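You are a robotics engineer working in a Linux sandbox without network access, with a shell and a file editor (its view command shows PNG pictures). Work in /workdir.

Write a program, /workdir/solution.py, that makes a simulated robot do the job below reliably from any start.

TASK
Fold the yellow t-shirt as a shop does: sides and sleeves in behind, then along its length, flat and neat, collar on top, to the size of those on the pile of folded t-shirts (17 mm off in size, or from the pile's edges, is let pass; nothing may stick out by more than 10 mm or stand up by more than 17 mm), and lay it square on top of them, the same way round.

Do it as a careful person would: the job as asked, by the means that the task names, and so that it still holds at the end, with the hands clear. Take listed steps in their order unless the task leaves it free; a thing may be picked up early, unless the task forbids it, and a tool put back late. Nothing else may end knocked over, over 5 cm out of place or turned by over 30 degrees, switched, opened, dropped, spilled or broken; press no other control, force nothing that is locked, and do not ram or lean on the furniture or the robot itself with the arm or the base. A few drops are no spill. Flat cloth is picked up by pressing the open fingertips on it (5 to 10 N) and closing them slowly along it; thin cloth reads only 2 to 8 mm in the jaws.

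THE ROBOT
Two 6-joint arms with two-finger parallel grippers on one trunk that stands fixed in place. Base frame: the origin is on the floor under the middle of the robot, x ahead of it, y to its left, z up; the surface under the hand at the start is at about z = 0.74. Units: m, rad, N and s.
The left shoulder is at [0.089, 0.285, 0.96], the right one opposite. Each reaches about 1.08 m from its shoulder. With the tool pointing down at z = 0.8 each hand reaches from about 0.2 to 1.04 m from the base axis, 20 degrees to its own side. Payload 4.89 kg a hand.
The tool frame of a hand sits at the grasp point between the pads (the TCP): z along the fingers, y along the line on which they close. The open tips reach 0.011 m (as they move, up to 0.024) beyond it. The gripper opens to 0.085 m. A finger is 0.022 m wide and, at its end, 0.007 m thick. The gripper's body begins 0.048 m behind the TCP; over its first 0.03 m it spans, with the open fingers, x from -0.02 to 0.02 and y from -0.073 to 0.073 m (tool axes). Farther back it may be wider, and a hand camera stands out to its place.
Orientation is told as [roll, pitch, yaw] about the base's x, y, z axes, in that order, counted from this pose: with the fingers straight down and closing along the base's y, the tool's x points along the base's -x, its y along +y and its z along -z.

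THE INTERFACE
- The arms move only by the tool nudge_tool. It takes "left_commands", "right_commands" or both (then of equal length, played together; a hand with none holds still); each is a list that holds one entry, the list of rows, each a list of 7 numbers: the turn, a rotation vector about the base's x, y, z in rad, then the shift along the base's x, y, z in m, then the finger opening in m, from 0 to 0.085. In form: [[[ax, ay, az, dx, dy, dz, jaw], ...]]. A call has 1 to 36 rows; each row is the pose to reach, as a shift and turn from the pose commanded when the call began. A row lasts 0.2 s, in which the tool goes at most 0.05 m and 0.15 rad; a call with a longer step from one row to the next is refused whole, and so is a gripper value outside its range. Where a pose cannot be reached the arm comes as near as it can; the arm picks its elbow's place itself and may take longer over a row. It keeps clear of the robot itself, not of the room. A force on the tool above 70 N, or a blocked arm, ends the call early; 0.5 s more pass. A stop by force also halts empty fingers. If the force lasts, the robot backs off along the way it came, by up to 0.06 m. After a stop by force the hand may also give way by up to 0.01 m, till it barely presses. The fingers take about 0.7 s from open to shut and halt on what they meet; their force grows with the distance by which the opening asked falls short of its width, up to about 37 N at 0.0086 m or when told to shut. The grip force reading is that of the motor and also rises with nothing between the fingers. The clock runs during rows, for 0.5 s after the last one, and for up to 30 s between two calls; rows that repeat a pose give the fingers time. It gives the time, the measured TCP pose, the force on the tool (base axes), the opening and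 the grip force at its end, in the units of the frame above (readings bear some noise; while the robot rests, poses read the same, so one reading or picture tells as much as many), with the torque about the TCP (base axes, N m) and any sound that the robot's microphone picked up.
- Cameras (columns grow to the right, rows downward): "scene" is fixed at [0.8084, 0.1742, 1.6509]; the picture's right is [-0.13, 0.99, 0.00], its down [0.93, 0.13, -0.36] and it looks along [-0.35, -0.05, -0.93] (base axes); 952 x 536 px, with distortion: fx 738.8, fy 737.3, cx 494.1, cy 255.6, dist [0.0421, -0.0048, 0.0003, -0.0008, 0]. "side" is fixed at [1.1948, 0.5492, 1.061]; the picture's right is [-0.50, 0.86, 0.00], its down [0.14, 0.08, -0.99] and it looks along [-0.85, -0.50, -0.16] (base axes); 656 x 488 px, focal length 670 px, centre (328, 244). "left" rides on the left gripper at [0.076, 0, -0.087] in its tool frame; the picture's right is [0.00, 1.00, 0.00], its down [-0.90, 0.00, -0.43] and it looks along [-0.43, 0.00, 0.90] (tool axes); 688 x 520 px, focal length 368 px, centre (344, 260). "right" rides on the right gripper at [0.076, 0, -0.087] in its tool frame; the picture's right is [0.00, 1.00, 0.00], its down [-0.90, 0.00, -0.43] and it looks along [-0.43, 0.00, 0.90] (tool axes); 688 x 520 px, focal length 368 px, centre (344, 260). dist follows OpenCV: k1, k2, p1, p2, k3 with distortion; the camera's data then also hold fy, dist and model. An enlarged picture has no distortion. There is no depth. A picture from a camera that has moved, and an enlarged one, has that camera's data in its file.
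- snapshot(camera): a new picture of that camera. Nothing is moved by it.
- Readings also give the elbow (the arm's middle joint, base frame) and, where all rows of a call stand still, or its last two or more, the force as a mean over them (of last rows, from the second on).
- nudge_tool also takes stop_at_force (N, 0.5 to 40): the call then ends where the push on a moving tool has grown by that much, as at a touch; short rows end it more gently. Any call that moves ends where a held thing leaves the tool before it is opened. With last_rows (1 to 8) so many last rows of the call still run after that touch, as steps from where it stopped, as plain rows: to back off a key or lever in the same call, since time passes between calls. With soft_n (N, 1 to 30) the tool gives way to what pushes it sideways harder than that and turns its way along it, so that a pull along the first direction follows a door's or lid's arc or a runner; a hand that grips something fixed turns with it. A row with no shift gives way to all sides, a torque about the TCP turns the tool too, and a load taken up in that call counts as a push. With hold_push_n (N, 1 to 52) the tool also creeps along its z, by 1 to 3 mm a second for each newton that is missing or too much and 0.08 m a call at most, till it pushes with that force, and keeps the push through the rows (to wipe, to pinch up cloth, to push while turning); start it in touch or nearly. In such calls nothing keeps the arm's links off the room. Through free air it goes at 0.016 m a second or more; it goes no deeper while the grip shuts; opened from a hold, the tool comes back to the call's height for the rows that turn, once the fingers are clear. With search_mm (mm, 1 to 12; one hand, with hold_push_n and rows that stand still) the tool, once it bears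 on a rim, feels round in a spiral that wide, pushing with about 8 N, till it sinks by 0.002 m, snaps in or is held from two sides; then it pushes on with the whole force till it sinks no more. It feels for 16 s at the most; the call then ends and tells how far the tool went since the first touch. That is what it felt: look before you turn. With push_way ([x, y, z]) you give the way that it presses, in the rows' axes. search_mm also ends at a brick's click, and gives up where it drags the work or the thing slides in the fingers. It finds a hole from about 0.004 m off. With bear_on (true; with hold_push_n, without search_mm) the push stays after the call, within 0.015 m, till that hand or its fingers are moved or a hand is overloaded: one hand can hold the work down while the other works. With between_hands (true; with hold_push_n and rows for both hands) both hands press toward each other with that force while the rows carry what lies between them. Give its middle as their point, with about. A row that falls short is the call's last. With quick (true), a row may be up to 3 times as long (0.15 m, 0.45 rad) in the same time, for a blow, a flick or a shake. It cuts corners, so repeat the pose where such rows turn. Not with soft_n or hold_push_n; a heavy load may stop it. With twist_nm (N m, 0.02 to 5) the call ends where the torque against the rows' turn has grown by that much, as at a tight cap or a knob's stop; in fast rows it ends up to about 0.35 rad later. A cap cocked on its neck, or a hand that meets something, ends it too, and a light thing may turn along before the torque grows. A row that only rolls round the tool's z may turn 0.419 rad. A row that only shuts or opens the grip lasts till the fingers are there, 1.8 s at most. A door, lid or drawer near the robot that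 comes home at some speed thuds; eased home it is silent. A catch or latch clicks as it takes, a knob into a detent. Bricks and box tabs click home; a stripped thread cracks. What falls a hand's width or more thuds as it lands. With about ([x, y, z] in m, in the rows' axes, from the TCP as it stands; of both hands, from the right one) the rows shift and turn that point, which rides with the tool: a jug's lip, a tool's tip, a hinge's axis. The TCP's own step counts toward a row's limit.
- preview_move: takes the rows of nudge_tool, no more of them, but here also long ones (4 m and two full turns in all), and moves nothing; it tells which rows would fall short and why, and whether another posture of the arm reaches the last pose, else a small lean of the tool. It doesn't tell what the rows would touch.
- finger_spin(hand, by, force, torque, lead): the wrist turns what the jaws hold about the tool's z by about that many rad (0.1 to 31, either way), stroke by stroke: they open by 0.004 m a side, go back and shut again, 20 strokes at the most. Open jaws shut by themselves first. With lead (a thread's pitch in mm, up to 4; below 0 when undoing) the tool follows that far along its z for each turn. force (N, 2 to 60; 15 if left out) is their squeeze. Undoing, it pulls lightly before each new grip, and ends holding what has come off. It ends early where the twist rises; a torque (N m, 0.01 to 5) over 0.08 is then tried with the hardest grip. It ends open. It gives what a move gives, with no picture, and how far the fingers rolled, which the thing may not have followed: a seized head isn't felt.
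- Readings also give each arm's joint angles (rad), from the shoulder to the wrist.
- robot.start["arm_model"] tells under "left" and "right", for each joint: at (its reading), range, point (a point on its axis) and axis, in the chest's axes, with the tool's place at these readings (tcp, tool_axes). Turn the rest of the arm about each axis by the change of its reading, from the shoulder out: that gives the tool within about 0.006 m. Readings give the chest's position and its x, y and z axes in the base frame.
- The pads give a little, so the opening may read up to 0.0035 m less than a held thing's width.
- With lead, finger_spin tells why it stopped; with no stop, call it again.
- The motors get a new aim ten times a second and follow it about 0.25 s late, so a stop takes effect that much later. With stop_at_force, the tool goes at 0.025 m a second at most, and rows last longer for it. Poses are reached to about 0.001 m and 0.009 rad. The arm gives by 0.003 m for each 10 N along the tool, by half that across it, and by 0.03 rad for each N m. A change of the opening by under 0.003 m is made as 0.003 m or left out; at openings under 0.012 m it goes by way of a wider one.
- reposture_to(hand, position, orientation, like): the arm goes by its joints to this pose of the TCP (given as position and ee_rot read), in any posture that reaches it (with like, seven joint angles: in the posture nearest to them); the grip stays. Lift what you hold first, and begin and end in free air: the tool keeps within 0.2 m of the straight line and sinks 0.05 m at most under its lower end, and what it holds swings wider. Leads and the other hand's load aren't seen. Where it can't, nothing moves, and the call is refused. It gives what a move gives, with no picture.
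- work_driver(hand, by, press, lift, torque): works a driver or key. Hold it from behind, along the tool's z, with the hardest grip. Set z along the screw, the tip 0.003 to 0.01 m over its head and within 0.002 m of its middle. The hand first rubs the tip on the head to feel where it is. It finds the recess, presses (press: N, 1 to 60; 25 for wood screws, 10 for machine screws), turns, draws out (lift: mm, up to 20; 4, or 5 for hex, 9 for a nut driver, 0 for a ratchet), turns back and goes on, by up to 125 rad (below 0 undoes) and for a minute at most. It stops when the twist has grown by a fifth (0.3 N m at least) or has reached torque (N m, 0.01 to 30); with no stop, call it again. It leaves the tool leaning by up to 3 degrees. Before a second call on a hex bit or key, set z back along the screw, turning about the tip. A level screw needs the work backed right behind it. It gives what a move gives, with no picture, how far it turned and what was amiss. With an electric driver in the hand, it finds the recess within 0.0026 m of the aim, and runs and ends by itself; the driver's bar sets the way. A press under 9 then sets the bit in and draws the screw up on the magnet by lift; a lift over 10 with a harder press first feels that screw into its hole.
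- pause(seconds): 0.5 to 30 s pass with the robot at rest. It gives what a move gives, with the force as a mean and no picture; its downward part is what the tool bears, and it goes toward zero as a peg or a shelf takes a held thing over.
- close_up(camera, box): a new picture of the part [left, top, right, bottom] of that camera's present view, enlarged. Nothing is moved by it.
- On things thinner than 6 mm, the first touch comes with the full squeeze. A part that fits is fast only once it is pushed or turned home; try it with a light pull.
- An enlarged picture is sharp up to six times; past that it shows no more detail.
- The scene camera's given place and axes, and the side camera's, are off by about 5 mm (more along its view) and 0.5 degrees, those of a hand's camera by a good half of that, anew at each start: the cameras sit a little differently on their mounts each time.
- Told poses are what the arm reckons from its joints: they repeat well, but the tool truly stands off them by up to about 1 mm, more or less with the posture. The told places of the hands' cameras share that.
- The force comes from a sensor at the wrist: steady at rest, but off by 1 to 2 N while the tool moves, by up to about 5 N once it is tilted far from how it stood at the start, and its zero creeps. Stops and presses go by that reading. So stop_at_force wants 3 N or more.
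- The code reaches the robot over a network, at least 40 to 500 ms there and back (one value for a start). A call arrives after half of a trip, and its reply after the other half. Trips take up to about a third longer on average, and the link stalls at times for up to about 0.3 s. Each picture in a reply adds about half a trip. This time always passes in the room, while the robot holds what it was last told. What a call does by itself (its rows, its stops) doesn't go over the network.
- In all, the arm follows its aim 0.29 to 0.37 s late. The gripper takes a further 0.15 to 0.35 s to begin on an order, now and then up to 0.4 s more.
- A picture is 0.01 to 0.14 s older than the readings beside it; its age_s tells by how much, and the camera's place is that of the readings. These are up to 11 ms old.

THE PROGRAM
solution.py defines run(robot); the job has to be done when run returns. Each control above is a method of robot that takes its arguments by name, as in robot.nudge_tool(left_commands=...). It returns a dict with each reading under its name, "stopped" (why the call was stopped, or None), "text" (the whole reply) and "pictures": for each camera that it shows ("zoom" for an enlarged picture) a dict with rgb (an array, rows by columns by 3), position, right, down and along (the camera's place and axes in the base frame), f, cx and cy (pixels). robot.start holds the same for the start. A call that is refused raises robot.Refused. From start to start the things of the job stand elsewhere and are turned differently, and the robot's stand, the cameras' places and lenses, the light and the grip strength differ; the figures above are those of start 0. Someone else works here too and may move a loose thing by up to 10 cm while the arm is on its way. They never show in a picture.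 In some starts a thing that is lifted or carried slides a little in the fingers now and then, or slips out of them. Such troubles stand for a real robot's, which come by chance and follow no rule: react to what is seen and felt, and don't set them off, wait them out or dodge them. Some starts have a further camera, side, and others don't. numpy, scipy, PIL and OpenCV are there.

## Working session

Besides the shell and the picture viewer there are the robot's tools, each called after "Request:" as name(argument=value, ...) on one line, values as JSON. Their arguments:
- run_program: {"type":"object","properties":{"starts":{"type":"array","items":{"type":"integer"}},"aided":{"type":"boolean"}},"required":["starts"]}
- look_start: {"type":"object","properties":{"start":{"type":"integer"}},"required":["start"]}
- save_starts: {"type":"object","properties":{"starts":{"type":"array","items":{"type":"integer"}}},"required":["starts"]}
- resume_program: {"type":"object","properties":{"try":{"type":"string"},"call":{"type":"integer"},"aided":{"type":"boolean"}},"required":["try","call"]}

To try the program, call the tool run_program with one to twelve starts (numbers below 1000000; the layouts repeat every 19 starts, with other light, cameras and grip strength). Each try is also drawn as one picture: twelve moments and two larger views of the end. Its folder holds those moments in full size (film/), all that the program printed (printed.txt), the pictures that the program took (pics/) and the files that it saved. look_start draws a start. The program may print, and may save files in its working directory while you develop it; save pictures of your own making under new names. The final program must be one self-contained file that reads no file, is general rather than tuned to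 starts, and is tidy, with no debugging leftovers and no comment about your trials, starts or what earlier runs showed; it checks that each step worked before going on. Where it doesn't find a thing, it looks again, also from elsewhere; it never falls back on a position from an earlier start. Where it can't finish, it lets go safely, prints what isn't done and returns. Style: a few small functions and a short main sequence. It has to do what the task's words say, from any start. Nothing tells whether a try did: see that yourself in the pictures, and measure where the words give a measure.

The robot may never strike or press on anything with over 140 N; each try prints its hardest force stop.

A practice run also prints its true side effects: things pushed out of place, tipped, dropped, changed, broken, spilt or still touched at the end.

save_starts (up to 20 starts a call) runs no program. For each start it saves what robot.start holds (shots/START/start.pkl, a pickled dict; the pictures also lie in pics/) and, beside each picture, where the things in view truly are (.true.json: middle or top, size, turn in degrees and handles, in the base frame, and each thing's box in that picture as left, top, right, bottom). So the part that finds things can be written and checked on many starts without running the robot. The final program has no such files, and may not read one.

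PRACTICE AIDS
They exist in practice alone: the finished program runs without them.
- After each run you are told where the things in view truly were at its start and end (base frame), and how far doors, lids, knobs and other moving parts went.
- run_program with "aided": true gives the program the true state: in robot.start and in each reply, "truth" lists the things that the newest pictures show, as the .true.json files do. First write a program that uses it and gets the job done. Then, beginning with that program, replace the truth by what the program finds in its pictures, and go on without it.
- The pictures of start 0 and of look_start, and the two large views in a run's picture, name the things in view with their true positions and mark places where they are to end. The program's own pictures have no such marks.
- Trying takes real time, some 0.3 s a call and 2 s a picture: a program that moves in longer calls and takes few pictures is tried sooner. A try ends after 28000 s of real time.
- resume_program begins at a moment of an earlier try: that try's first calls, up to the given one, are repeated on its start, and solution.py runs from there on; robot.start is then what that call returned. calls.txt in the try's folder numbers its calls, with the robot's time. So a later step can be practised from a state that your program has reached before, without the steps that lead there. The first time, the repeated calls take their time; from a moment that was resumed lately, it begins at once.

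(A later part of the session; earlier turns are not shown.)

```bash
cd /workdir; sed -n 560,1100p main.py
```

```text
        patch = largest_patch(cv2.morphologyEx(coloured.astype(np.uint8), cv2.MORPH_OPEN, np.ones((7, 7))), grid)
        if patch and patch.area > 0.02:
            return patch.centre, median(tint[patch.filled]), bare
    raise Unable("the pile is not to be seen")


def see_pile(arms):
    """The box round the pile's top shirt, its collar up, and the height at which two views of its top agree."""
    centre, colour, bare = find_pile(arms)
    pictures = [look_down_on(arms, centre, aside) for aside in (-0.05, 0.05)]
    grid = centre + np.add.outer(np.arange(-0.22, 0.22, 0.001), 1j * np.arange(-0.22, 0.22, 0.001))
    middle = grid[150:-150, 150:-150]
    height = min(np.arange(0.01, 0.13, 0.002),
                 key=lambda h: np.abs(np.subtract(*(tints(top_view([p], middle, h)) for p in pictures))).mean())
    view = top_view(pictures, grid, height - 0.002)
    alike, light = np.abs(tints(view) - colour) < 0.5 * abs(bare - colour), view.sum(2)
    patch = alike.any() and largest_patch(alike & (light > 0.55 * np.median(light[alike])), grid)
    if not patch or patch.area < 0.02:
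        raise Setback("the pile is not where it was")
    (x, y), sides, angle = cv2.minAreaRect(space(patch.points)[:, :2].astype(np.float32))
    axis = np.exp(1j * np.radians(angle)) * (1 if sides[0] > sides[1] else 1j)
    notch = {up: np.abs(patch.points - complex(x, y) - up * max(sides) / 2).min() for up in (axis, -axis)}
    pile = Box(patch, max(notch, key=notch.get))
    pile.height = height
    return pile


# ---------------------------------------------------------------- gripping

def fingertip_shortfall(opening):
    return FINGERTIP - np.interp(opening, [0, 0.02, 0.04, 0.06, 0.085], [0.0245, 0.0247, 0.023, 0.0193, 0.011])


def strain(hand, places, easy):
    """A cost that grows as places get hard to reach."""
    distance = np.abs(places - BASE[hand])
    return (np.maximum(0, distance - easy) / 0.12) ** 2 + 400 * np.maximum(0, distance - 1.01) + 30 * np.maximum(0, 0.27 - distance)


def easiest(arms, options):
    """Of options (cost, paths, ...), the easiest that has room, if any; a hand without a path rests."""
    def effort(option):
        return option[0] + sum(strain(h, plane(np.array(p)), 0.7).max() + 0.05 * abs(posture(h, p)[1]).max() for h, p in option[1].items())

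    rest = {h: rest_pose(arms, h) for h in HANDS}
    for option in sorted(options, key=effort):
        above = {h: moved(p[0], rise=0.11) for h, p in option[1].items()}
        if arms.room({h: p + [moved(p[-1], rise=0.09)] for h, p in option[1].items()}, {**rest, **above}) > 0.02:
            if all(free_way(arms, {h: moved(p[k], rise=0.11) for h, p in option[1].items()})[0] > 0.017 for k in (0, -1)):
                return option
    return None


def edge_grips(hand, edge, outward, bite, tilt=0j, gap=0.009, slant=0.05):
    """Poses with one open finger just outside an edge of the cloth and one, a little higher, pressing on it.

    Far out the hand leans along its pads, for which it may have to turn a little against the edge.
    """
    opening = bite + gap
    for twist in (0, 0.25, -0.25, 0.5, -0.5):
        closing = outward * np.exp(1j * twist)
        place = edge - (bite - opening / 2) * closing
        pads = 1j * closing * np.sign(dot(1j * closing, place - BASE[hand]))
        q = within_reach(hand, pose(place, 0.0, np.angle(pads), pads * dot(tilt, pads) - slant * closing, opening), pads)[0]
        if length(q[4:6]) < 0.7 and posture(hand, q)[0] <= ARM_SPAN:
            q[2] = 0.009 * abs(tool_frames(q)[1][0, 2, 0]) + (slant - 0.05) * opening / 2 - fingertip_shortfall(opening) - 0.0005
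            grips = [np.r_[q[:3], yaw_of(hand, place, ahead), q[4:]] for ahead in (pads, -pads)]
            return sorted(grips, key=lambda grip: abs(posture(hand, grip)[1][0]))
    return []


def closing_rows(grip, outward):
    """Poses that shut the fingers along the cloth, the inner finger staying where it is."""
    closing = 1j * np.exp(1j * grip[3])
    inward = -closing * np.sign(dot(closing, outward))
    return [moved(grip, inward * (grip[6] - w) / 2, fingertip_shortfall(grip[6]) - fingertip_shortfall(w), w)
            for w in np.r_[np.linspace(grip[6], 0.013, 5)[1:], 0, 0]]


def scooping_rows(hand, edge, outward, ahead, bite):
    """Poses that shut the fingers on a thick edge, the outer one scraping the table, the inner one standing on the cloth."""
    rows = []
    for opening in (bite + 0.014, bite + 0.004, bite - 0.006, 0.026, 0.02, 0.016, 0.0125, 0.0105, 0.009):
        jaw = opening * (opening > 0.012)
        tilt = np.arcsin(SCOOP / (opening + 0.007)) if SCOOP < 0.1 else SCOOP
        closing, fingers = space(-outward * np.cos(tilt), np.sin(tilt)), space(-outward * np.sin(tilt), -np.cos(tilt))
        if SCOOP < 0.1:
            tip = space(edge - bite * outward, SCOOP - 0.002) + fingertip_shortfall(opening) * fingers - opening / 2 * closing
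        else:
            tip = space(edge + 0.012 * outward, -0.0015) + fingertip_shortfall(opening) * fingers + (opening / 2 + 0.007) * closing
        rows.append(pose(plane(tip), tip[2], yaw_of(hand, edge, ahead), -tilt * outward, jaw))
    return rows


def pinch(arms, grips, closing):
    """Presses the open fingertips on the cloth, shuts them and makes sure that they hold it."""
    travel(arms, {h: moved(q, rise=0.11) for h, q in grips.items()})
    arms.move({h: [moved(q, rise=0.008), q] for h, q in grips.items()}, speed=[0.035, 0.005])
    arms.play(closing)
    if not all(arms.holds(h) for h in grips):
        raise Setback("a pinch came up empty")


def let_go(arms, away):
    """Opens the hands and draws them off the cloth."""
    arms.play({h: [moved(arms.pose[h], rise=0.01 * abs(tool_frames(arms.pose[h])[1][0, 2, 1]), jaw=0.02)] for h in away})
    ways = [{h: [moved(arms.aim[h], part * shift, 0.008), moved(arms.aim[h], 1.2 * part * shift, 0.09)] for h, shift in away.items()}
            for part in (1, 0.5, 0, -0.5)]
    arms.move(next((way for way in ways if arms.room(way) > 0.015), ways[-1]), speed=[0.02, 0.04])


def put_down(arms):
    """Lowers whatever the hands may hold over the table and lets it go."""
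    shut = [h for h in HANDS if arms.pose[h][6] < 0.01]
    high = [h for h in shut if arms.pose[h][2] > 0.1 and arms.holds(h)]
    if high:
        middle = np.mean([arms.table.local(plane(arms.pose[h])) for h in high])
        shift = arms.table.place(complex(*np.clip([middle.real, middle.imag], 0.15, 0.35))) - arms.table.place(middle)
        with suppress(Setback):
            arms.move({h: [moved(arms.aim[h], shift), moved(arms.aim[h], shift, 0.06 - arms.aim[h][2])] for h in high})
    if shut:
        with suppress(Setback):
            let_go(arms, {h: 0j for h in shut})


@contextmanager
def recovering(arms):
    """Ends a step that meets a setback with the cloth put down."""
    try:
        yield
    except Setback as setback:
        print("Setback:", setback)
        put_down(arms)


def resting(hand, place, pads, level, opening):
    """The pose in which both open fingertips rest on a level, leaning along their pads as far as it takes."""
    q = within_reach(hand, pose(place, level + 0.02, yaw_of(hand, place, pads), jaw=opening), pads * np.sign(dot(pads, place - BASE[hand])))[0]
    q[2] = level + np.abs(tool_frames(q)[1][0, 2]) @ [0.011, 0.007 + opening / 2, -fingertip_shortfall(opening)]
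    return q


def press(arms, hand, q, force=5):
    """Lowers the open fingertips on cloth, down to a pose or till they bear on it."""
    travel(arms, {hand: moved(q, rise=0.06)}, q[2] + 0.06)
    arms.move({hand: [moved(q, rise=0.025), q]}, [0.02, 0.005], stop_at_force=force)


def pat(arms, place, along, level, opening):
    """Presses cloth flat with the open fingertips in a row along a direction."""
    hand = nearest_hand(place)
    press(arms, hand, resting(hand, place, 1j * along * np.sign(dot(1j * along, place - BASE[hand])), level, opening))
    arms.move({hand: [moved(arms.aim[hand], rise=0.07)]}, 0.02)


def slide(arms, place, along, goal, turn, level):
    """Slides flat cloth under the open fingertips, in a row about along a direction, to a goal and turns it."""
    options = []
    for hand, twist in product(HANDS, np.arange(8) * np.pi / 4):
        steps = np.linspace(0, 1, 3 + int(abs(turn) / 0.3))
        path = [resting(hand, place + t * (goal - place), 1j * along * np.exp(1j * (twist + t * turn)), level, 0.08) for t in steps]
        if np.abs(np.diff(np.array(path)[:, 3])).max() < 1:
            options.append((abs(np.sin(twist)) + 3 * length(np.array(path)[:, 4:6]).max(), {hand: path}))
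    best = easiest(arms, options)
    if not best:
        raise Setback("the t-shirt is out of reach")
    (hand, path), = best[1].items()
    press(arms, hand, moved(path[0], rise=-0.004), 3)
    arms.move({hand: [moved(q, rise=arms.aim[hand][2] - path[0][2]) for q in path[1:]]}, SLIDE_SPEED, hold_push_n=SLIDE_PUSH)
    arms.move({hand: [moved(arms.aim[hand], rise=0.08)]}, 0.02)


# ---------------------------------------------------------------- spreading the shirt out

def lay_choices(table, pile, hold):
    """Ends and directions for dragging a hanging shirt out flat, the best first."""
    ends = table.place(np.add.outer(np.arange(0.0, 0.6, 0.015), 1j * np.arange(0.05, 0.6, 0.015))).reshape(-1, 1)
    across = np.exp(1j * np.radians(np.arange(15, 166, 5)))
    if hold.body is None:
        across, forward = np.r_[across, across], np.r_[1j * across, -1j * across]
    else:
        forward = 1j * across * np.sign(dot(1j * hold.across, hold.body))
    cost = (np.angle(across / hold.across) / 1.5) ** 2 + (np.angle(across / 1j) / 1.2) ** 4 + 0 * ends.real
    for h in HANDS:
        end = ends + SIDE[h] * hold.half * across
        begin = end - (hold.drop + 0.05) * forward
        cost += strain(h, end, 0.88) + 0.5 * strain(h, begin, 0.8) + 2 * strain(h, end - hold.drop * forward, 0.82)
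        cost += (np.maximum(0, np.maximum(table.local(begin).imag, table.local(end).imag) - 0.54 + 0.15 * hold.splay) / 0.03) ** 2
        for spot in hold.next_grips:
            cost += strain(h, ends + spot.real * forward + SIDE[h] * spot.imag * across, 0.86)
    free = table.local(pile.points).real.min()
    for corner, side in product(hold.footprint, (1, -1)):
        spot = table.local(ends + forward * mirrored(corner, side))
        for margin in (spot.real, spot.imag, TABLE_DEPTH - 0.1 - spot.imag, free - spot.real):
            cost += (np.maximum(0, 0.04 - margin) / 0.025) ** 2
    order = np.argsort(cost, axis=None)[np.arange(25) ** 2]
    return [(cost[i, j], ends[i, 0], forward[j], across[j]) for i, j in zip(*np.unravel_index(order, cost.shape))]


def lay_paths(plan, grips, half):
    """Paths that lift the gripped cloth, and that drag it out along the table."""
    lift, drag, forward, across = {}, {}, plan.forward, plan.turned
    middle, begin = np.mean([plane(q) for q in grips.values()]), plan.end - (plan.drop + 0.05) * forward
    for h, q in grips.items():
        yaw = q[3] + np.angle(across / plan.across)
        if plan.splay:
            yaw += np.angle((np.exp(1j * yaw) / forward) ** 2) / 2
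        finish, tilt = plan.end + SIDE[h] * half * across, -SIDE[h] * plan.tilt * across
        top = pose(begin + SIDE[h] * half * across, plan.drop + 0.04, yaw, -SIDE[h] * max(plan.tilt, 0.7 * plan.splay) * across)
        lift[h] = [moved(q, rise=0.05, jaw=0)]
        for t in (0.25, 0.5, 0.75):
            place = middle + t * (begin - middle) + SIDE[h] * half * plan.across * (across / plan.across) ** t
            lift[h].append(np.r_[space(place, 0.05 + (plan.drop - 0.01) * t ** 0.6), (lift[h][0] + t * (top - lift[h][0]))[3:]])
        lift[h].append(top)
        splay = plan.splay * SIDE[h] * np.sign(dot(across, 1j * forward))
        trailing = -forward * np.exp(1j * splay)
        drag[h] = [moved(top, 0.02 * forward, -0.04), pose(finish - 0.09 * forward, 0.08, yaw + 0.7 * splay, tilt + 0.3 * trailing),
                   pose(finish, 0.012, yaw + splay, tilt + 0.55 * trailing)]
    return lift, drag


def plan_lay(arms, pile, edges, hold):
    """The cheapest safe way to take two edges (place, outward normal) and lay the shirt out by them."""
    plans, body = [], -(edges[0][1] + edges[1][1]) if hold["splay"] else None
    for pair in (edges, edges[::-1]):
        edge = dict(zip(HANDS, pair))
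        line = edge["left"][0] - edge["right"][0]
        plan = SimpleNamespace(across=unit(line), body=body, outwards={h: edge[h][1] for h in HANDS}, **hold)
        plan.tilt = float(np.clip(3 * (0.15 - abs(line) / 2), 0, 0.25))
        options = [edge_grips(h, *edge[h], plan.bite, -SIDE[h] * plan.tilt * plan.across) for h in HANDS]
        options = [dict(zip(HANDS, grips)) for grips in product(*options)]
        options = [grips for grips in options if clearance(grips, arms.table) > 0.02]
        choices = lay_choices(arms.table, pile, plan) if options else []
        for (cost, plan.end, plan.forward, plan.turned), plan.grips in product(choices, options):
            lift, drag = lay_paths(plan, plan.grips, min(plan.half, abs(line) / 2))
            wide = lay_paths(plan, plan.grips, plan.half)[1]
            if all(arms.room({h: lift[h] + path[h] for h in HANDS}, plan.grips) > 0.02 for path in (drag, wide)):
                plan.cost = cost + sum(strain(h, edge[h][0], 0.88) for h in HANDS)
                plans.append(plan)
                break
    return min(plans, key=lambda p: p.cost, default=None)


def lay_out(arms, plan):
    """Takes the shirt in both hands, pulls it taut and drags it out flat."""
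    def half_apart():
        return abs(plane(arms.pose["left"]) - plane(arms.pose["right"])) / 2

    pinch(arms, plan.grips, {h: closing_rows(plan.grips[h], plan.outwards[h]) for h in HANDS})
    held = dict(arms.pose)
    arms.move(lay_paths(plan, held, min(plan.half, half_apart()))[0])
    half = half_apart()
    if plan.half > half + 0.003:
        taut = arms.move({h: path[-1:] for h, path in lay_paths(plan, held, plan.half)[0].items()}, stop_at_force=3)
        half = half_apart() - 0.008 * taut
    arms.move(lay_paths(plan, held, half)[1])
    let_go(arms, {h: -0.035 * unit(plane(arms.pose[h][4:6])) for h in HANDS})


def by_shoulders(shirt):
    """A hold on the shoulders, as far out as they lie flat, for a lay that turns the shirt over."""
    line, out, edges = np.array([z for _, z in HALF_OUTLINE[3:8]]), np.arange(SHOULDER_GRIP, 0.135, -0.005), []
    for side in (1, -1):
        spots = shirt.place(np.interp(out, line.imag, line.real) + 1j * out, side)
        misses = [max(0.006, abs(shirt.edge_near(spot) - spot)) for spot in spots]
        edges.append((shirt.edge_near(spots[np.argmin(misses)]), shirt.up * np.exp(0.53j * side)))
    return edges, dict(half=SHOULDER_GRIP + 0.005, drop=0.35, bite=0.028, splay=0.53,
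                       footprint=[z + 0.085 for z in (0.05j, CUFF_TOP, HEM_CORNER)],
                       next_grips=[0.05 + 0.07j, -0.33 + 0.07j] if shirt.face_up else [])


def by_corners(shirt, skip):
    """A hold on two good corners that lie far apart."""
    pairs = sorted(combinations(shirt.corners(), 2), key=lambda ab: -abs(ab[0][0] - ab[1][0]) - ab[0][2] - ab[1][2])
    edges = [corner[:2] for corner in pairs[skip % len(pairs)]]
    return edges, dict(half=0.24, drop=0.34, bite=FIRST_BITE, splay=0.0, footprint=[0.24j, -0.33 + 0.12j], next_grips=[])


def better_place(arms, pile, shirt, edges, hold):
    """The cost, place and turn that would make the shirt easiest to take by a hold."""
    options = []
    for goal, turn in product(arms.table.place(np.array([0.22 + 0.22j, 0.26 + 0.28j])), np.radians(np.arange(-150, 181, 30))):
        spin = np.exp(1j * turn)
        outline = arms.table.local(goal + (shirt.points - shirt.centre) * spin)
        plan = plan_lay(arms, pile, [(goal + (edge - shirt.centre) * spin, outward * spin) for edge, outward in edges], hold)
        if plan and min(outline.real.min(), outline.imag.min()) > -0.03:
            options.append((plan.cost + 3 + abs(turn), goal, turn))
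    return min(options, key=lambda option: option[0], default=(np.inf, None, None))


def spread(arms, pile):
    """Lays the shirt out again and again till it lies flat on its face."""
    stuck = 0
    for _ in range(14):
        with recovering(arms):
            shirt = see_shirt(arms)
            if shirt.lies_flat() and not shirt.face_up:
                return shirt
            edges, hold = by_shoulders(shirt) if shirt.match > 145 and stuck < 2 else by_corners(shirt, stuck // 2)
            plan = plan_lay(arms, pile, edges, hold)
            cost, stuck = plan.cost if plan else np.inf, stuck + 1
            other, goal, turn = better_place(arms, pile, shirt, edges, hold) if cost > 8 else (cost, None, None)
            if other < cost:
                slide(arms, shirt.centre, shirt.up, goal, turn, 0.004)
            elif plan:
                lay_out(arms, plan)
                stuck = 0
    raise Unable("the t-shirt does not come to lie flat")


# ---------------------------------------------------------------- folding

def fold_path(held, outward, crease, square, landing, arch):
    """The arc on which a held edge is carried over a crease; the fingers end pointing back at it."""
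    radius = dot(plane(held) - crease, square)
    path = []
    for t in np.linspace(0, 1, 9)[1:]:
        step = moved(held, -radius * (1 - np.cos(np.pi * t)) * square, arch * radius * np.sin(np.pi * t) + landing * t ** 0.5, 0.0)
        turn = 2 * t * np.angle(square / outward)
        step[3] += turn
        step[4:6] += space(0.65 * t * outward * np.exp(1j * turn))[:2]
        path.append(step)
    return path


def plan_fold(arms, edges, crease, square, landing, arch, bite):
    """The easiest way, if any, to fold one or two edges (place, outward normal) over a crease square to a direction."""
    options = []
    for hands in permutations(HANDS, len(edges)):
        outwards = {h: edge[1] for h, edge in zip(hands, edges)}
        across = unit(sum(SIDE[h] * edge[0] for h, edge in zip(hands, edges))) if len(edges) == 2 else 0j
        ways = [[(3 * tilt ** 2, [q] + fold_path(closing_rows(q, edge[1])[-1], edge[1], crease, square, landing, arch))
                 for tilt in ((0, 0.25, 0.45, 0.65) if across else (0,))
                 for q in edge_grips(h, *edge, bite, -SIDE[h] * tilt * across)] for h, edge in zip(hands, edges)]
        for way in product(*ways):
            costs, paths = zip(*way)
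            options.append((sum(costs) + (np.angle((across or 1j) / 1j) / 1.3) ** 4, dict(zip(hands, paths)), outwards, square))
    return easiest(arms, options)


def fold(arms, plan):
    if not plan:
        raise Setback("a fold is out of reach")
    _, paths, outwards, square = plan
    pinch(arms, {h: path[0] for h, path in paths.items()}, {h: closing_rows(path[0], outwards[h]) for h, path in paths.items()})
    arms.move({h: path[1:] for h, path in paths.items()}, speed=0.04)
    let_go(arms, {h: -0.035 * square ** 2 / outwards[h] for h in paths})


def loose_edges(shirt, side, crease, square):
    """The cuff and the hem's corner of one side, as far as they still lie beyond the crease."""
    beyond, down = dot(shirt.points - crease, square), dot(shirt.neck - shirt.points, shirt.up)
    edges = []
    if beyond[down < 0.25].max() > 0.065:
        k = np.abs(shirt.points - shirt.place(0.45 * CUFF_TOP + 0.55 * CUFF_BOTTOM, side)).argmin()
        facing = shirt.normals[np.arange(k - 12, k + 13) % len(shirt.points)].mean()
        edges.append((shirt.points[k], square * np.exp(1j * np.clip(np.angle(facing / square), -0.7, 0.7))))
    if dot(shirt.hem_corners[side] - crease, square) > 0.03:
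        edges.append((shirt.edge_near(shirt.hem_corners[side] + 0.02 * shirt.up + 0.004 * square), square))
    return edges


def fold_sides(arms, shirt, pile):
    """Folds both sides with their sleeves onto the back, to the pile's width; gives the strip that is left."""
    hem = sum(shirt.hem_corners.values()) / 2
    for side in (1, -1):
        for _ in range(4):
            up = unit(shirt.neck - hem)
            crease = shirt.neck + up * (-0.026 + 1j * side * (pile.width / 2 + SHOULDER_EXTRA))
            square = 1j * side * unit(crease - hem - 1j * side * up * (pile.width / 2 - HEM_TAPER))
            edges = loose_edges(shirt, side, crease, square)
            if not edges:
                break
            with recovering(arms):
                plans = (plan_fold(arms, some, crease + 0.004 * square, square, 0.016, 0.8, SIDE_BITE) for some in (edges, edges[:1]))
                fold(arms, next(filter(None, plans), None))
            shirt = see_shirt(arms, shirt)
            if shirt.shows("neck") < 0.3:
                raise Setback("the t-shirt has shifted")
    strip = Box(shirt, unit(shirt.neck - hem))
    if abs(strip.width - pile.width) > 0.025 or strip.sticks_out() > 0.03:
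        raise Setback("the sides do not lie folded in")
    return strip


def plan_length_fold(arms, centre, up, shoulders, crease):
    """A two-handed fold of a strip that lies, or were to lie, at a centre and with its collar a given way."""
    return plan_fold(arms, [(centre + up * z, up) for z in shoulders], centre + up * crease, up, 0.025, ARCH, 0.036)


def fold_length(arms, strip, pile):
    """Folds the strip's collar end over its hem, to the pile's length; gives the bundle, which lies face up."""
    table = arms.table
    for _ in range(4):
        shoulders = [(strip.edge_toward(1, 0.074j * side) - strip.centre) / strip.up for side in (1, -1)]
        crease = strip.length / 2 - pile.length - LENGTH_EXTRA
        with recovering(arms):
            plan = plan_length_fold(arms, strip.centre, strip.up, shoulders, crease)
            if plan and not FORCE_SLIDE:
                fold(arms, plan)
            else:
                FORCE_SLIDE.clear()
                spots = [(table.place(0.25 + 1j * v), table.along * np.exp(1j * a) * np.sign(dot(strip.up, table.along)))
                         for v in (0.14, 0.19, 0.24) for a in np.radians([-20, -10, 0, 10, 20])]
                spots.sort(key=lambda spot: abs(spot[0] - strip.centre) + 0.2 * abs(spot[1] - strip.up))
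                for centre, up in spots:
                    if all(plan_length_fold(arms, centre + 0.015 * off * up, up, shoulders, crease) for off in (1j, -1j)):
                        slide(arms, strip.place(-0.02), strip.up, centre - 0.02 * up, np.angle(up / strip.up), 0.004)
                        strip.up = up
                        break
        patch = see_yellow(arms, 0.018)[2]
        strip, bundle = Box(patch, strip.up), Box(patch, -strip.up)
        if bundle.length < 0.37:
            return bundle
    raise Setback("the collar end does not fold over")


# ---------------------------------------------------------------- onto the pile

# The held edge's way up onto the pile: how far it has still to go, and its height over the pile.
CLIMB = [(0.22, 0.026), (0.18, 0.061), (0.12, 0.091), (0.08, 0.101), (0.045, 0.091), (0.018, 0.056), (0.0, 0.024)]


def watch(arms, place, name):
    pass


def line_up(arms, bundle, pile):
    """Slides the bundle beside the pile, the same way round."""
    side = 1j * np.sign(dot(1j * pile.up, arms.table.along))
    spot = arms.table.local(pile.place(-0.3 * side))
    goal = arms.table.place(complex(spot.real, max(spot.imag, 0.085)))
    for _ in range(3):
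        turn = np.angle(pile.up / bundle.up)
        if abs(goal - bundle.centre) + 0.15 * abs(turn) < 0.025:
            break
        slide(arms, bundle.place(BALANCE), bundle.up, goal + BALANCE * pile.up, turn, 0.01)
        bundle = Box(see_yellow(arms, 0.018)[2], pile.up)
    return bundle


def stack(arms, bundle, pile, bite=0.04):
    """Tows the bundle by one side onto the pile and pats that side flat."""
    hand = nearest_hand(pile.centre)
    side = 1j * np.sign(dot(1j * pile.up, arms.table.along))
    heading, way = bundle.up * side, pile.up * side
    end, options = pile.place(BALANCE + (bundle.width / 2 - EDGE_AHEAD) * side), []
    for ahead in (1j * heading, -1j * heading):
        closing = scooping_rows(hand, bundle.edge_toward(side, BALANCE), heading, ahead, bite)
        climb = [pose(end - short * way, pile.height + height, closing[0][3] + np.angle(way / heading), -(0.1 + short) * way) for short, height in CLIMB]
        options.append((0, {hand: closing + [moved(closing[-1], 0.02 * heading, 0.015)] + climb}))
    best = easiest(arms, options)
    if not best:
        raise Setback("the pile is out of reach from where the t-shirt lies")
    path = best[1][hand]
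    pinch(arms, {hand: path[0]}, {hand: path[1:len(closing)]})
    watch(arms, plane(arms.aim[hand]), "pinched")
    arms.move({hand: path[len(closing):-5]}, 0.03)
    watch(arms, plane(arms.aim[hand]), "rising")
    arms.move({hand: path[-5:-3]}, 0.03)
    watch(arms, plane(arms.aim[hand]), "high")
    arms.move({hand: path[-3:]}, 0.03)
    let_go(arms, {hand: 0.02 * way})
    watch(arms, pile.centre, "landed")
    pat(arms, end + 0.005 * way, pile.up, pile.height + 0.006, 0.05)


def misfit(bundle, pile):
    """How far the bundle's corners are from the pile's, along or across it."""
    corners = np.array([1 + 1j, 1 - 1j, -1 + 1j, -1 - 1j]) / 2
    off = np.subtract(*(box.place(corners.real * box.length + 1j * corners.imag * box.width) for box in (bundle, pile))) / pile.up
    return max(np.abs(off.real).max(), np.abs(off.imag).max())


def run(robot):
    arms = Arms(robot, Table([robot.start["pictures"][camera] for camera in ("scene", *HANDS)]))
    try:
        for _ in range(3):
            with recovering(arms):
                pile = see_pile(arms)
                shirt = spread(arms, pile)
                strip = fold_sides(arms, shirt, pile)
                bundle = fold_length(arms, strip, pile)
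                pile = see_pile(arms)
                stack(arms, line_up(arms, bundle, pile), pile)
                print("misfit", misfit(Box(see_yellow(arms, pile.height + 0.018)[2], pile.up), pile))
                break
    except Unable as reason:
        print("Not done:", reason)
    with recovering(arms):
        travel(arms, {})
```

```bash
cd /workdir; cat tools/hooks.py; cat tools/mock3.py; cat tools/grid.py tools/tops.py tools/sumlog.sh
```

```text
import sys,time,os,re,json; sys.path.insert(0,'/workdir')
import numpy as np, cv2, main
from main import *
def say(*a):
    with open('log.txt','a') as f: print(*a,file=f)
main.print=lambda *a:say('   PRINT',*a)
def start_no(): return int(re.findall(r'start(\d+)',os.getcwd())[-1])
def start_data(i=None):
    import pickle
    return pickle.load(open(f'/workdir/shots/{(start_no() if i is None else i)%19}/start.pkl','rb'))
def saved_table(i=None):
    s=start_data(i); return Table([s['pictures'][c] for c in ('scene','left','right')])
S=SimpleNamespace(n=0,k=0,truth={},t0=time.time(),arms=None)
def keep(r):
    for t in (r.get('truth') or []): S.truth[t['name']]=t
def truth(name):
    for n,t in S.truth.items():
        if name in n: return t
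def caller():
    f=sys._getframe(2); out=[]
    while f and len(out)<6:
        n=f.f_code.co_name
        if n not in('play','move','picture','<lambda>','call','run','<genexpr>','<listcomp>','<module>','wrapped') and not n.startswith('_'): out.append(n)
        f=f.f_back
    return '<'.join(out[:3])
class Logged:
    def __init__(s,r):
        s.r=r; s.start=r.start; s.Refused=r.Refused; keep(r.start); say('begin',time.ctime())
    def __getattr__(s,name):
        def call(**kw):
            r=getattr(s.r,name)(**kw); S.n+=1; keep(r); t=truth('yellow')
            if name=='nudge_tool':
                say(f"[{S.n} t={r.get('clock')} w={time.time()-S.t0:.0f}] {caller()}",*[f"| {h[0]} {r[h+'_position']} F{r[h+'_force']} j{r[h+'_gripper_width']}" for h in HANDS if h+'_commands' in kw],(r.get('stopped') or '')[:110])
            else: say(f'[{S.n}] {name}',kw,caller())
            if t and name!='nudge_tool': say('      K',t.get('own_corners'),'n',t.get('neck'),'top',t['top_z'],'open',t.get('lies_open'),'c',t.get('centre'))
            return r
        return call
def save(name,rgb):
    S.k+=1; cv2.imwrite(f'top{S.k:02d}_{name}.png',rgb[...,::-1])
def px(grid,z):
    a=(z-grid[0,0]); return int(round(dot(a,grid[0,1]-grid[0,0])/abs(grid[0,1]-grid[0,0])**2)),int(round(dot(a,grid[1,0]-grid[0,0])/abs(grid[1,0]-grid[0,0])**2))
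def wrap(owner,name,after=None,before=None):
    f=getattr(owner,name)
    def wrapped(*a,**k):
        if before: before(*a,**k)
        r=f(*a,**k)
        if after: after(r,*a,**k)
        return r
    setattr(owner,name,wrapped)
def _shirt(r,s,view,grid,patch,before=None):
    im=view.copy()
    for q,m in list(zip(s.neck+s.up*PATTERN.points,s.met))[::3]: cv2.circle(im,px(grid,q),2,(0,255,0) if m>.5 else (255,0,0),-1)
    cv2.putText(im,'%d %s'%(s.match,'ok' if s.lies_flat() else ''),(90,1070),0,1.3,(0,255,255),2)
    save('shirt',im[380:,40:720])
    say('   SHIRT area %.3f up %s score %.0f'%(s.area,s.face_up,s.match),{p:(round(float(s.shows(p,1)),2),round(float(s.shows(p,-1)),2)) for p in ('neck','shoulder','sleeve','cuff','armpit','side','hem')})
wrap(Shirt,'__init__',_shirt)
def _seen(r,*a,**k): S.view,S.grid=r[:2]
wrap(main,'see_yellow',_seen)
def _arms(r,s,*a): S.arms=s
wrap(Arms,'__init__',_arms)
def _plan(arms,plan):
    t=arms.table; say('   PLAN cost %.2f end %s forward %.0f grips'%(plan.cost,np.round(t.local(plan.end),3),np.degrees(np.angle(np.conj(plan.forward/t.along)))),{h:(complex(np.round(t.local(plane(q)),3)),q[3:6].round(2).tolist()) for h,q in plan.grips.items()})
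wrap(main,'lay_out',before=_plan)
def _slide(arms,place,along,goal,turn,level): say('   SLIDE',np.round(arms.table.local(place),2),np.round(arms.table.local(goal),2),round(turn,2))
wrap(main,'slide',before=_slide)
def _pinch(arms,grips,out): say('   PINCH',{h:(complex(np.round(arms.table.local(plane(q)),3)),'lean %.2f'%length(q[4:6])) for h,q in grips.items()})
wrap(main,'pinch',before=_pinch)
def _pile(p,arms): S.pile=p; say('   PILE',np.round(p.centre,3),'local',np.round(arms.table.local(p.centre),3),'yaw %.1f size %.3f %.3f h %.3f'%(np.degrees(np.angle(p.up/1j)),p.length,p.width,p.height))
wrap(main,'see_pile',_pile)
def show_box(b,name,other=None):
    c=b if other is None else other
    g=c.centre+c.up*np.add.outer(np.arange(1,-1,-1/250),1j*np.arange(1,-1,-1/250))*(0.24 if b.length>0.3 else 0.16)
    rows,cols=(((g-S.grid[0,0])/(e-S.grid[0,0])).real.astype(np.float32) for e in (S.grid[1,0],S.grid[0,1]))
    im=cv2.remap(S.view,cols,rows,cv2.INTER_CUBIC)
    for x,col in ((b,(0,255,0)),(other,(255,0,0))):
        if x is not None: cv2.polylines(im,[np.array([px(g,x.place(a*x.length/2+1j*k*x.width/2)) for a,k in ((1,1),(1,-1),(-1,-1),(-1,1))])],True,col,1)
    t=truth('yellow'); top=t['top_z'] if t else 0
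    cv2.putText(im,'%.0fx%.0f out %.0f top %.0f'%(1000*b.length,1000*b.width,1000*b.sticks_out(),1000*(top-.74)),(5,490),0,0.9,(0,0,255),2)
    save(name,im); say('   BOX',name,'%.3f x %.3f'%(b.length,b.width),'extent',np.round([b.outline.real.min(),b.outline.imag.min(),b.outline.imag.max()],3),'top %.3f'%top,'local',np.round(S.arms.table.local(b.centre),3))
wrap(main,'fold_sides',lambda r,*a:show_box(r,'strip'))
wrap(main,'fold_length',lambda r,*a:show_box(r,'bundle'))
def _misfit(r,b,p):
    show_box(b,'onpile',p); say('   RESULT off (up,side) mm',np.round(1000*(b.centre-p.centre)/p.up,1),'turn %.1f'%np.degrees(np.angle(b.up/p.up)),'misfit %.0f'%(1000*r))
wrap(main,'misfit',_misfit)
def why(arms,paths,start=None):
    rows=timed(start or arms.aim,paths); B={}; out={}
    for h in HANDS:
        span,roll,B[h]=posture(h,rows[h])
        out[h]=dict(span=span.max().round(3),roll=abs(roll).max().round(2),wall=(TABLE_DEPTH-arms.table.local(plane(B[h])).imag-RADII).min().round(3),table=((B[h][:,5:,2]-RADII[5:]).min()-TABLE_Z).round(3))
    ap=length(B['left'][:,:,None]-B['right'][:,None])-RADII[:,None]-RADII
    return {h:{k:float(v) for k,v in o.items()} for h,o in out.items()},float(ap.min().round(3)),[int(i) for i in np.unravel_index(ap.argmin(),ap.shape)]
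def _easiest(r,arms,options):
    if r is None:
        rest={h:rest_pose(arms,h) for h in HANDS}; say('   NO OPTION of',len(options))
        for o in sorted(options,key=lambda o:o[0])[:4]: say('   WHY',list(o[1]),why(arms,{h:p[1:] for h,p in o[1].items()},{**rest,**{h:p[0] for h,p in o[1].items()}}))
wrap(main,'easiest',_easiest)
_move=Arms.move
def move(s,paths,*a,**k):
    try: return _move(s,paths,*a,**k)
    except Setback as e:
        if 'no room' in str(e): say('   NOROOM',caller(),why(s,paths),'from',{h:s.aim[h].round(2).tolist() for h in HANDS},'now %.3f'%clearance(s.pose,s.table),'to',{h:p[-1].round(2).tolist() for h,p in paths.items()})
        raise
Arms.move=move
main.watch=lambda arms,place,name:side_at(arms.robot,place,0.79,0.17,name)
def side_at(robot,place,z,size=0.22,name='side'):
    p=start_data()['pictures'].get('side')
    if p is None: return
    c,r=project(p,space(np.array([place]),z)); w=p['f']*size/length(space(place,z)-p['position']); H,W=p['rgb'].shape[:2]
    box=[int(np.clip(c[0]-w,0,W-20)),int(np.clip(r[0]-w*.75,0,H-20)),int(np.clip(c[0]+w,20,W)),int(np.clip(r[0]+w*.75,20,H))]
    try: save('v'+name,robot.close_up(camera='side',box=box)['pictures']['zoom']['rgb'])
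    except robot.Refused as e: say('refused',e)
def sweep(pictures,grid,low,high,step=0.0015,win=7):
    hs=np.arange(low,high,step); score=[]
    for h in hs:
        V=[]
        for p in pictures:
            g=cv2.remap(p['rgb'].astype(np.float32).sum(2),*project(p,space(grid,TABLE_Z+h)),cv2.INTER_LINEAR)
            g=cv2.GaussianBlur(g,(0,0),0.8)-cv2.GaussianBlur(g,(0,0),3); V.append(g/np.sqrt(cv2.GaussianBlur(g*g,(0,0),win/2)+0.3))
        score.append(cv2.GaussianBlur(sum(a*b for a,b in zip(V,V[1:])),(0,0),win/2))
    score=np.array(score); return hs[score.argmax(0)],score.max(0)/(len(pictures)-1)
"""dry run with a synthetic cloth: python3 tools/mock3.py START..."""
import sys,os,pickle,glob,json,time; sys.path[:0]=['/workdir/tools','/workdir']
import numpy as np, cv2
from mock2 import Mock,R0
import solution, hooks; from hooks import *
G=np.add.outer(np.arange(-0.1,1.4,0.001),1j*np.arange(-1,1,0.001))
def look(im,z): return cv2.remap(im,((z.imag+1)*1000).astype(np.float32),((z.real+0.1)*1000).astype(np.float32),cv2.INTER_NEAREST)
def poly(z): return cv2.fillPoly(np.zeros(G.shape,np.uint8),[np.c_[(z.imag+1)*1000,(z.real+.1)*1000].round().astype(np.int32)],1)
half=np.array([z for _,z in HALF_OUTLINE]); OUT=np.r_[half,np.conj(half[::-1])]
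W=SimpleNamespace()
def flat(neck,up,face): W.mask=poly(neck+up*OUT); W.face=face; W.print=neck-0.15*up; W.h=0.003; W.heap=None
class M(Mock):
    def snapshot(s,camera):
        if camera not in HANDS: return dict(s.st)
        R=s.R[camera]; pos=s.p[camera]+R@[0.076,0,-0.087]
        p=dict(position=pos,right=R@[0,1,0],down=R@[-.9026,0,-.4305],along=R@[-.4305,0,.9026],f=368,cx=344,cy=260)
        c,r=np.meshgrid(np.arange(688),np.arange(520)); d=p['along']+((c-344)/368)[...,None]*p['right']+((r-260)/368)[...,None]*p['down']
        hit=lambda h:plane(pos+d*((TABLE_Z+h-pos[2])/np.minimum(d[...,2],-1e-3))[...,None])
        im=np.full((520,688,3),(190,185,175),np.uint8)
        z=hit(0.033); on=look(W.pile,z)>0; im[on]=(60,90,170); im[on&(abs(z-W.pc)<0.03)]=(200,60,60)
        z=hit(W.h); on=look(W.mask,z)>0; im[on]=(220,170,40)
        if W.face: im[on&(abs(z-W.print)<0.03)]=(30,60,160)
        p['rgb']=im; return dict(s.st,pictures={camera:p})
def laid(r,arms,plan):
    if plan.body is None:
        k=np.argmin([abs(plane(q)-W.cuff) for q in plan.grips.values()]); sg=SIDE[list(plan.grips)[k]]
        cuff=plan.end+sg*0.25*plan.turned
        for side in (1,-1):
            a,b=mirrored(CUFF_TOP,side),mirrored(HEM_CORNER,-side)
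            up=-sg*plan.turned/unit(b-a); neck=cuff-up*a
            if dot(neck-plan.end,plan.forward)<0: break
        flat(neck,up,side*W.sg>0); W.mask*=(dot(G-plan.end,plan.forward)<0.02)
    else: flat(plan.end+0.085*plan.forward,plan.forward,not W.face)
def planned(r,arms,edges,crease,square,*a): W.crease=crease
def slid(r,arms,place,along,goal,turn,level): W.mask=look(W.mask,(G-goal)*np.exp(-1j*turn)+place); W.print=goal+(W.print-place)*np.exp(1j*turn); W.heap=W.heap and (W.heap[0],goal+(W.heap[1]-place)*np.exp(1j*turn),W.heap[2]); W.cuff=goal+(W.cuff-place)*np.exp(1j*turn)
wrap(main,'plan_fold',planned); wrap(main,'slide',slid)
def folded(r,arms,plan):
    crease,square=W.crease,plan[3]
    if len(plan[1])==1 and not W.__dict__.pop('half',0): W.half=1; W.mask=W.mask*((dot(G-crease,square)<0)|(abs(G-plane(list(plan[1].values())[0][0]))>0.17)).astype(np.uint8)
    else:
        keep=dot(G-crease,square)<0; W.mask=(W.mask|look(W.mask,G-2*dot(G-crease,square)*square))*keep.astype(np.uint8)
def stacked(r,arms,bundle,pile,*a,**k): W.mask=look(W.mask,(G-pile.centre)/pile.up*bundle.up+bundle.centre); W.h=.05
wrap(main,'lay_out',laid); wrap(main,'fold',folded); wrap(main,'stack',stacked)
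for st in map(int,sys.argv[1:]):
    d=f'/tmp/runs/999_start{st}'; os.makedirs(d,exist_ok=True); os.chdir(d); os.system('rm -f *'); S.k=S.n=0; np.random.seed(st); W.sg=1 if st%38<19 else -1
    seen=pickle.load(open(f'/workdir/runs/025_start{st%19}/seen.pkl','rb')); P=seen['pile']; W.pile=poly(P.points); W.pc=P.centre
    W.mask=poly(seen['shirt'][2].points); W.face=False; W.h=0.003; W.print=0; W.heap=None
    m=M(st,[]); t=time.time()
    real=main.see_shirt; first=[1]
    def see(arms,before=None):
        r=real(arms,before)
        if first:
            first.clear(); r=Shirt(*seen['shirt']); a,b=max(combinations(r.corners(),2),key=lambda ab:abs(ab[0][0]-ab[1][0])+ab[0][2]+ab[1][2]); W.cuff=min((a[0],b[0]),key=lambda z:S.arms.table.local(z).real)
            return r
        return r
    main.see_shirt=see; solution.run(m); main.see_shirt=real
    print('=====',st,'clock',m.st['clock'],'cpu %.0f'%(time.time()-t),flush=True); os.system(r'grep -v "^\[" log.txt | grep -v "   K " | grep -v "^begin" | sed "s/{.neck.*//" | cut -c1-260')
import sys,glob,cv2,numpy as np,os
H=int(sys.argv[1]); rows=[]
for d in sorted(glob.glob('runs/'+sys.argv[2]),key=lambda d:(d.split('_')[0],int(d.split('start')[1]))):
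    ims=[]
    for f in sorted(f for p in (sys.argv[3] if len(sys.argv)>3 else 'top*.png').split(',') for f in glob.glob(d+'/'+p)):
        im=cv2.imread(f); im=cv2.resize(im,(int(im.shape[1]*H/im.shape[0]),H),interpolation=cv2.INTER_AREA)
        cv2.putText(im,d[5:].replace('_start','s')+' '+os.path.basename(f)[:-4].replace('top',''),(4,14),0,0.45,(0,0,255),1); ims.append(im)
    n=int(sys.argv[4]) if len(sys.argv)>4 else 99
    rows+=[np.hstack(ims[i:i+n]) for i in range(0,len(ims),n)]
W=max(r.shape[1] for r in rows)
cv2.imwrite('viz/a.jpg',np.vstack([np.pad(r,((0,0),(0,W-r.shape[1]),(0,0))) for r in rows]),[1,88])
import sys,glob; sys.path.insert(0,'/workdir/tools')
import cv2,numpy as np,os
H=int(sys.argv[1]); n=int(sys.argv[3]); ims=[]
for pat in sys.argv[2].split(','):
  for f in sorted(glob.glob('runs/'+pat)):
    im=cv2.imread(f); im=cv2.resize(im,(int(im.shape[1]*H/im.shape[0]),H),interpolation=cv2.INTER_AREA)
    t=f.split('/'); cv2.putText(im,t[1].replace('_start','s')+' '+os.path.basename(f)[:-4],(4,14),0,0.5,(0,0,255),1); ims.append(im)
R=[np.hstack(ims[i:i+n]) for i in range(0,len(ims),n)]; W=max(r.shape[1] for r in R)
cv2.imwrite('viz/a.jpg',np.vstack([np.pad(r,((0,0),(0,W-r.shape[1]),(0,0))) for r in R]),[1,88])
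for d in $(ls -d runs/$1_start* | sort -t t -k3 -n); do echo "== $d $(grep -o 'w=[0-9]*' $d/log.txt | tail -1)"; grep -v "^\[\|   K \|^begin\|WHY" $d/log.txt | grep "${2:-.}" | sed "s/{.neck.*//; s/ grips.*//" | cut -c1-200; done
```

```bash
cd /workdir; ls runs/027_start2 runs/027_start21; python3 tools/grid.py 300 '027_start2*' 'top*_v*.png' 4; cp viz/a.jpg viz/b.jpg; grep -v "   K " runs/027_start2/log.txt | tail -60 | cut -c1-220
```

```text
runs/027_start2:
calls.txt
film
film.png
log.txt
pics
printed.txt
solution.py
top01_shirt.png
top02_shirt.png
top03_shirt.png
top04_shirt.png
top05_shirt.png
top06_shirt.png
top07_shirt.png
top08_strip.png
top09_bundle.png
top10_vbundle.png
top11_patted.png
top12_vpatted.png
top13_lined.png
top14_vpinched.png
top15_vrising.png
top16_vhigh.png
top17_vlanded.png
top18_onpile.png
top19_vonpile.png
top20_onpile.png
top21_vonpile.png

runs/027_start21:
calls.txt
film
film.png
log.txt
pics
printed.txt
solution.py
top01_shirt.png
top02_shirt.png
top03_shirt.png
top04_shirt.png
top05_shirt.png
top06_shirt.png
top07_shirt.png
top08_strip.png
top09_bundle.png
top10_vbundle.png
top11_patted.png
top12_vpatted.png
top13_lined.png
top14_vpinched.png
top15_vrising.png
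top16_vhigh.png
top17_vlanded.png
top18_onpile.png
top19_vonpile.png
top20_onpile.png
top21_vonpile.png
   BOX patted 0.215 x 0.182 extent [-0.11  -0.093  0.098] top 0.784 local (0.106+0.227j)
[112] close_up {'camera': 'side', 'box': [404, 279, 655, 467]} side_at
[113 t=237.8 w=1055] travel<survey<find_pile | l [0.4072, 0.6569, 1.0844] F[-0.2, 0.3, -0.6] j0.0852 | r [0.6194, -0.0686, 1.1605] F[0.0, -1.7, 0.7] j0.0852 
[114] snapshot {'camera': 'right'} survey<find_pile<see_pile
[115 t=241.7 w=1060] travel<look_down_on<see_pile | l [0.8263, 0.2665, 1.1042] F[-0.3, 0.1, -0.8] j0.0852 | r [0.4068, -0.6577, 1.0839] F[-0.3, 0.2, -0.2] j0.0852 
[116] snapshot {'camera': 'left'} look_down_on<see_pile
[117 t=243.2 w=1062] travel<look_down_on<see_pile | l [0.8395, 0.3668, 1.1046] F[-0.2, 0.1, -1.0] j0.0852 | r [0.4069, -0.6568, 1.0841] F[-0.5, 0.0, 0.0] j0.0852 
[118] snapshot {'camera': 'left'} look_down_on<see_pile
   PILE (0.835+0.323j) local (0.637+0.156j) yaw -119.4 size 0.216 0.176 h 0.036
   SLIDE (0.12+0.23j) (0.34+0.22j) 2.04
[119 t=247.3 w=1067] travel<press<slide | l [0.5223, -0.0938, 0.818] F[-0.3, 0.5, -0.3] j0.0824 | r [0.4065, -0.657, 1.0841] F[-0.2, 0.0, 0.1] j0.0852 
[120 t=250.7 w=1081] press<slide<line_up | l [0.5233, -0.0942, 0.7627] F[-0.2, 0.5, 2.2] j0.0796 stopped in row 7 (left hand): the force on the tool changed by as much as was asked; the commanded pose now li
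[121 t=254.4 w=1120] slide<line_up | l [0.6743, 0.0695, 0.7597] F[-1.3, -1.1, 4.6] j0.0796 
[122 t=256.2 w=1129] slide<line_up | l [0.6741, 0.0701, 0.8384] F[-0.2, -0.1, -0.7] j0.0792 
[123 t=261.0 w=1133] travel<survey<see_yellow | l [0.4066, 0.6568, 1.0846] F[0.1, 0.2, -0.5] j0.0852 | r [0.6335, -0.0539, 1.1627] F[-0.4, 1.0, -0.7] j0.0852 
[124] snapshot {'camera': 'right'} survey<see_yellow<line_up
[125 t=262.8 w=1136] travel<survey<see_yellow | l [0.4068, 0.6567, 1.0842] F[-0.2, 0.1, -0.5] j0.0852 | r [0.6251, -0.0631, 1.1631] F[0.4, -0.8, 0.3] j0.0852 
[126] snapshot {'camera': 'right'} survey<see_yellow<line_up
[127 t=267.1 w=1141] travel<look_down_on<see_yellow | l [0.7127, 0.0469, 1.1032] F[-0.3, 0.8, -0.4] j0.0852 | r [0.4067, -0.6577, 1.0841] F[0.6, 0.6, -0.2] j0.0852 
[128] snapshot {'camera': 'left'} look_down_on<see_yellow<line_up
   BOX lined 0.214 x 0.184 extent [-0.109 -0.093  0.099] top 0.785 local (0.345+0.24j)
   PINCH {'left': ((0.416+0.203j), 'lean 0.13')}
[129 t=269.5 w=1145] travel<pinch<stack | l [0.7145, 0.1363, 0.8726] F[-0.5, 0.0, 0.2] j0.054 | r [0.4068, -0.657, 1.0842] F[0.5, 0.2, -0.3] j0.0852 
[130 t=271.3 w=1153] pinch<stack | l [0.7151, 0.1357, 0.7657] F[-2.0, 0.3, 8.6] j0.0549 
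[131 t=274.3 w=1186] pinch<stack | l [0.709, 0.1253, 0.7687] F[-1.6, 0.7, 9.7] j0.0081 
[132] close_up {'camera': 'side', 'box': [181, 262, 432, 451]} side_at<stack
[133 t=276.4 w=1209] stack | l [0.7677, 0.2339, 0.8608] F[-1.7, -1.2, -0.8] j0.0072 
[134] close_up {'camera': 'side', 'box': [84, 266, 334, 453]} side_at<stack
[135 t=278.2 w=1227] stack | l [0.8152, 0.3186, 0.901] F[-1.1, -1.0, -1.3] j0.0072 
[136] close_up {'camera': 'side', 'box': [10, 270, 255, 454]} side_at<stack
[137 t=280.1 w=1252] stack | l [0.8534, 0.3859, 0.8246] F[-1.1, -1.0, 0.8] j0.0075 
[138 t=281.7 w=1275] let_go<stack | l [0.8539, 0.3864, 0.8249] F[-0.4, -0.4, -0.3] j0.0204 
[139 t=283.3 w=1292] let_go<stack | l [0.8655, 0.4072, 0.9151] F[-0.4, -0.2, -0.9] j0.0204 
[140] close_up {'camera': 'side', 'box': [0, 267, 241, 447]} side_at<stack
[141 t=286.6 w=1298] travel<press<pat | l [0.8552, 0.3888, 0.8637] F[-0.1, 0.0, -0.3] j0.0504 | r [0.4068, -0.6571, 1.0841] F[0.2, -0.5, -0.2] j0.0852 
[142 t=289.8 w=1323] press<pat<stack | l [0.8558, 0.3888, 0.8146] F[-0.8, 0.3, 2.6] j0.0504 stopped in row 7 (left hand): the force on the tool changed by as much as was asked; the commanded pose now li
[143 t=291.3 w=1335] pat<stack | l [0.855, 0.388, 0.8832] F[0.1, 0.3, -0.9] j0.0504 
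[144 t=295.3 w=1339] travel<survey<see_yellow | l [0.406, 0.6574, 1.0845] F[0.0, 0.2, -0.5] j0.0852 | r [0.633, -0.0527, 1.1633] F[-0.8, 0.8, -0.8] j0.0852 
[145] snapshot {'camera': 'right'} survey<see_yellow
[146 t=297.3 w=1342] travel<survey<see_yellow | l [0.4064, 0.6575, 1.0845] F[0.1, 0.3, -0.7] j0.0852 | r [0.6248, -0.0627, 1.1636] F[0.6, -0.4, -0.6] j0.0852 
[147] snapshot {'camera': 'right'} survey<see_yellow
[148 t=302.1 w=1348] travel<look_down_on<see_yellow | l [0.8208, 0.3113, 1.1057] F[-0.3, 0.1, -0.6] j0.0852 | r [0.4067, -0.6574, 1.0839] F[-0.4, 0.3, -0.7] j0.0852 
[149] snapshot {'camera': 'left'} look_down_on<see_yellow
   BOX onpile 0.213 x 0.196 extent [-0.111 -0.102  0.104] top 0.820 local (0.631+0.153j)
   RESULT off (up,side) mm (-4.3-5.5j) turn 1.0 misfit 17
[150] close_up {'camera': 'side', 'box': [0, 267, 241, 447]} side_at
   SLIDE (0.63+0.15j) (0.64+0.16j) -0.02
[151 t=306.8 w=1353] travel<press<slide | l [0.8284, 0.3215, 0.855] F[-0.3, 0.6, -0.4] j0.0792 | r [0.4067, -0.6575, 1.0838] F[0.2, -0.2, -0.4] j0.0852 
[152 t=310.1 w=1367] press<slide | l [0.829, 0.3215, 0.8024] F[-0.4, 0.3, 1.8] j0.0796 stopped in row 7 (left hand): the force on the tool changed by as much as was asked; the commanded pose now li
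[153 t=311.0 w=1376] slide | l [0.8337, 0.3229, 0.802] F[-2.2, -0.5, 2.1] j0.0796 
[154 t=312.8 w=1389] slide | l [0.8341, 0.3235, 0.8812] F[-0.5, 0.2, -1.1] j0.0792 
[155 t=317.4 w=1393] travel<survey<see_yellow | l [0.4065, 0.6568, 1.0844] F[-0.3, 0.2, -0.5] j0.0852 | r [0.6334, -0.0538, 1.1627] F[-0.6, 1.1, -1.7] j0.0852 
[156] snapshot {'camera': 'right'} survey<see_yellow
[157 t=319.2 w=1396] travel<survey<see_yellow | l [0.4067, 0.6563, 1.0848] F[-0.3, 0.0, -0.5] j0.0852 | r [0.625, -0.0633, 1.1637] F[0.6, -0.1, -0.5] j0.0852 
[158] snapshot {'camera': 'right'} survey<see_yellow
[159 t=324.0 w=1401] travel<look_down_on<see_yellow | l [0.8232, 0.3107, 1.106] F[-0.4, 0.2, -0.4] j0.0852 | r [0.4064, -0.6572, 1.084] F[0.1, -0.2, -0.1] j0.0852 
[160] snapshot {'camera': 'left'} look_down_on<see_yellow
   BOX onpile 0.214 x 0.195 extent [-0.111 -0.101  0.104] top 0.821 local (0.632+0.154j)
   RESULT off (up,side) mm (-3.3-4.3j) turn 0.9 misfit 16
[161] close_up {'camera': 'side', 'box': [0, 267, 241, 447]} side_at
```

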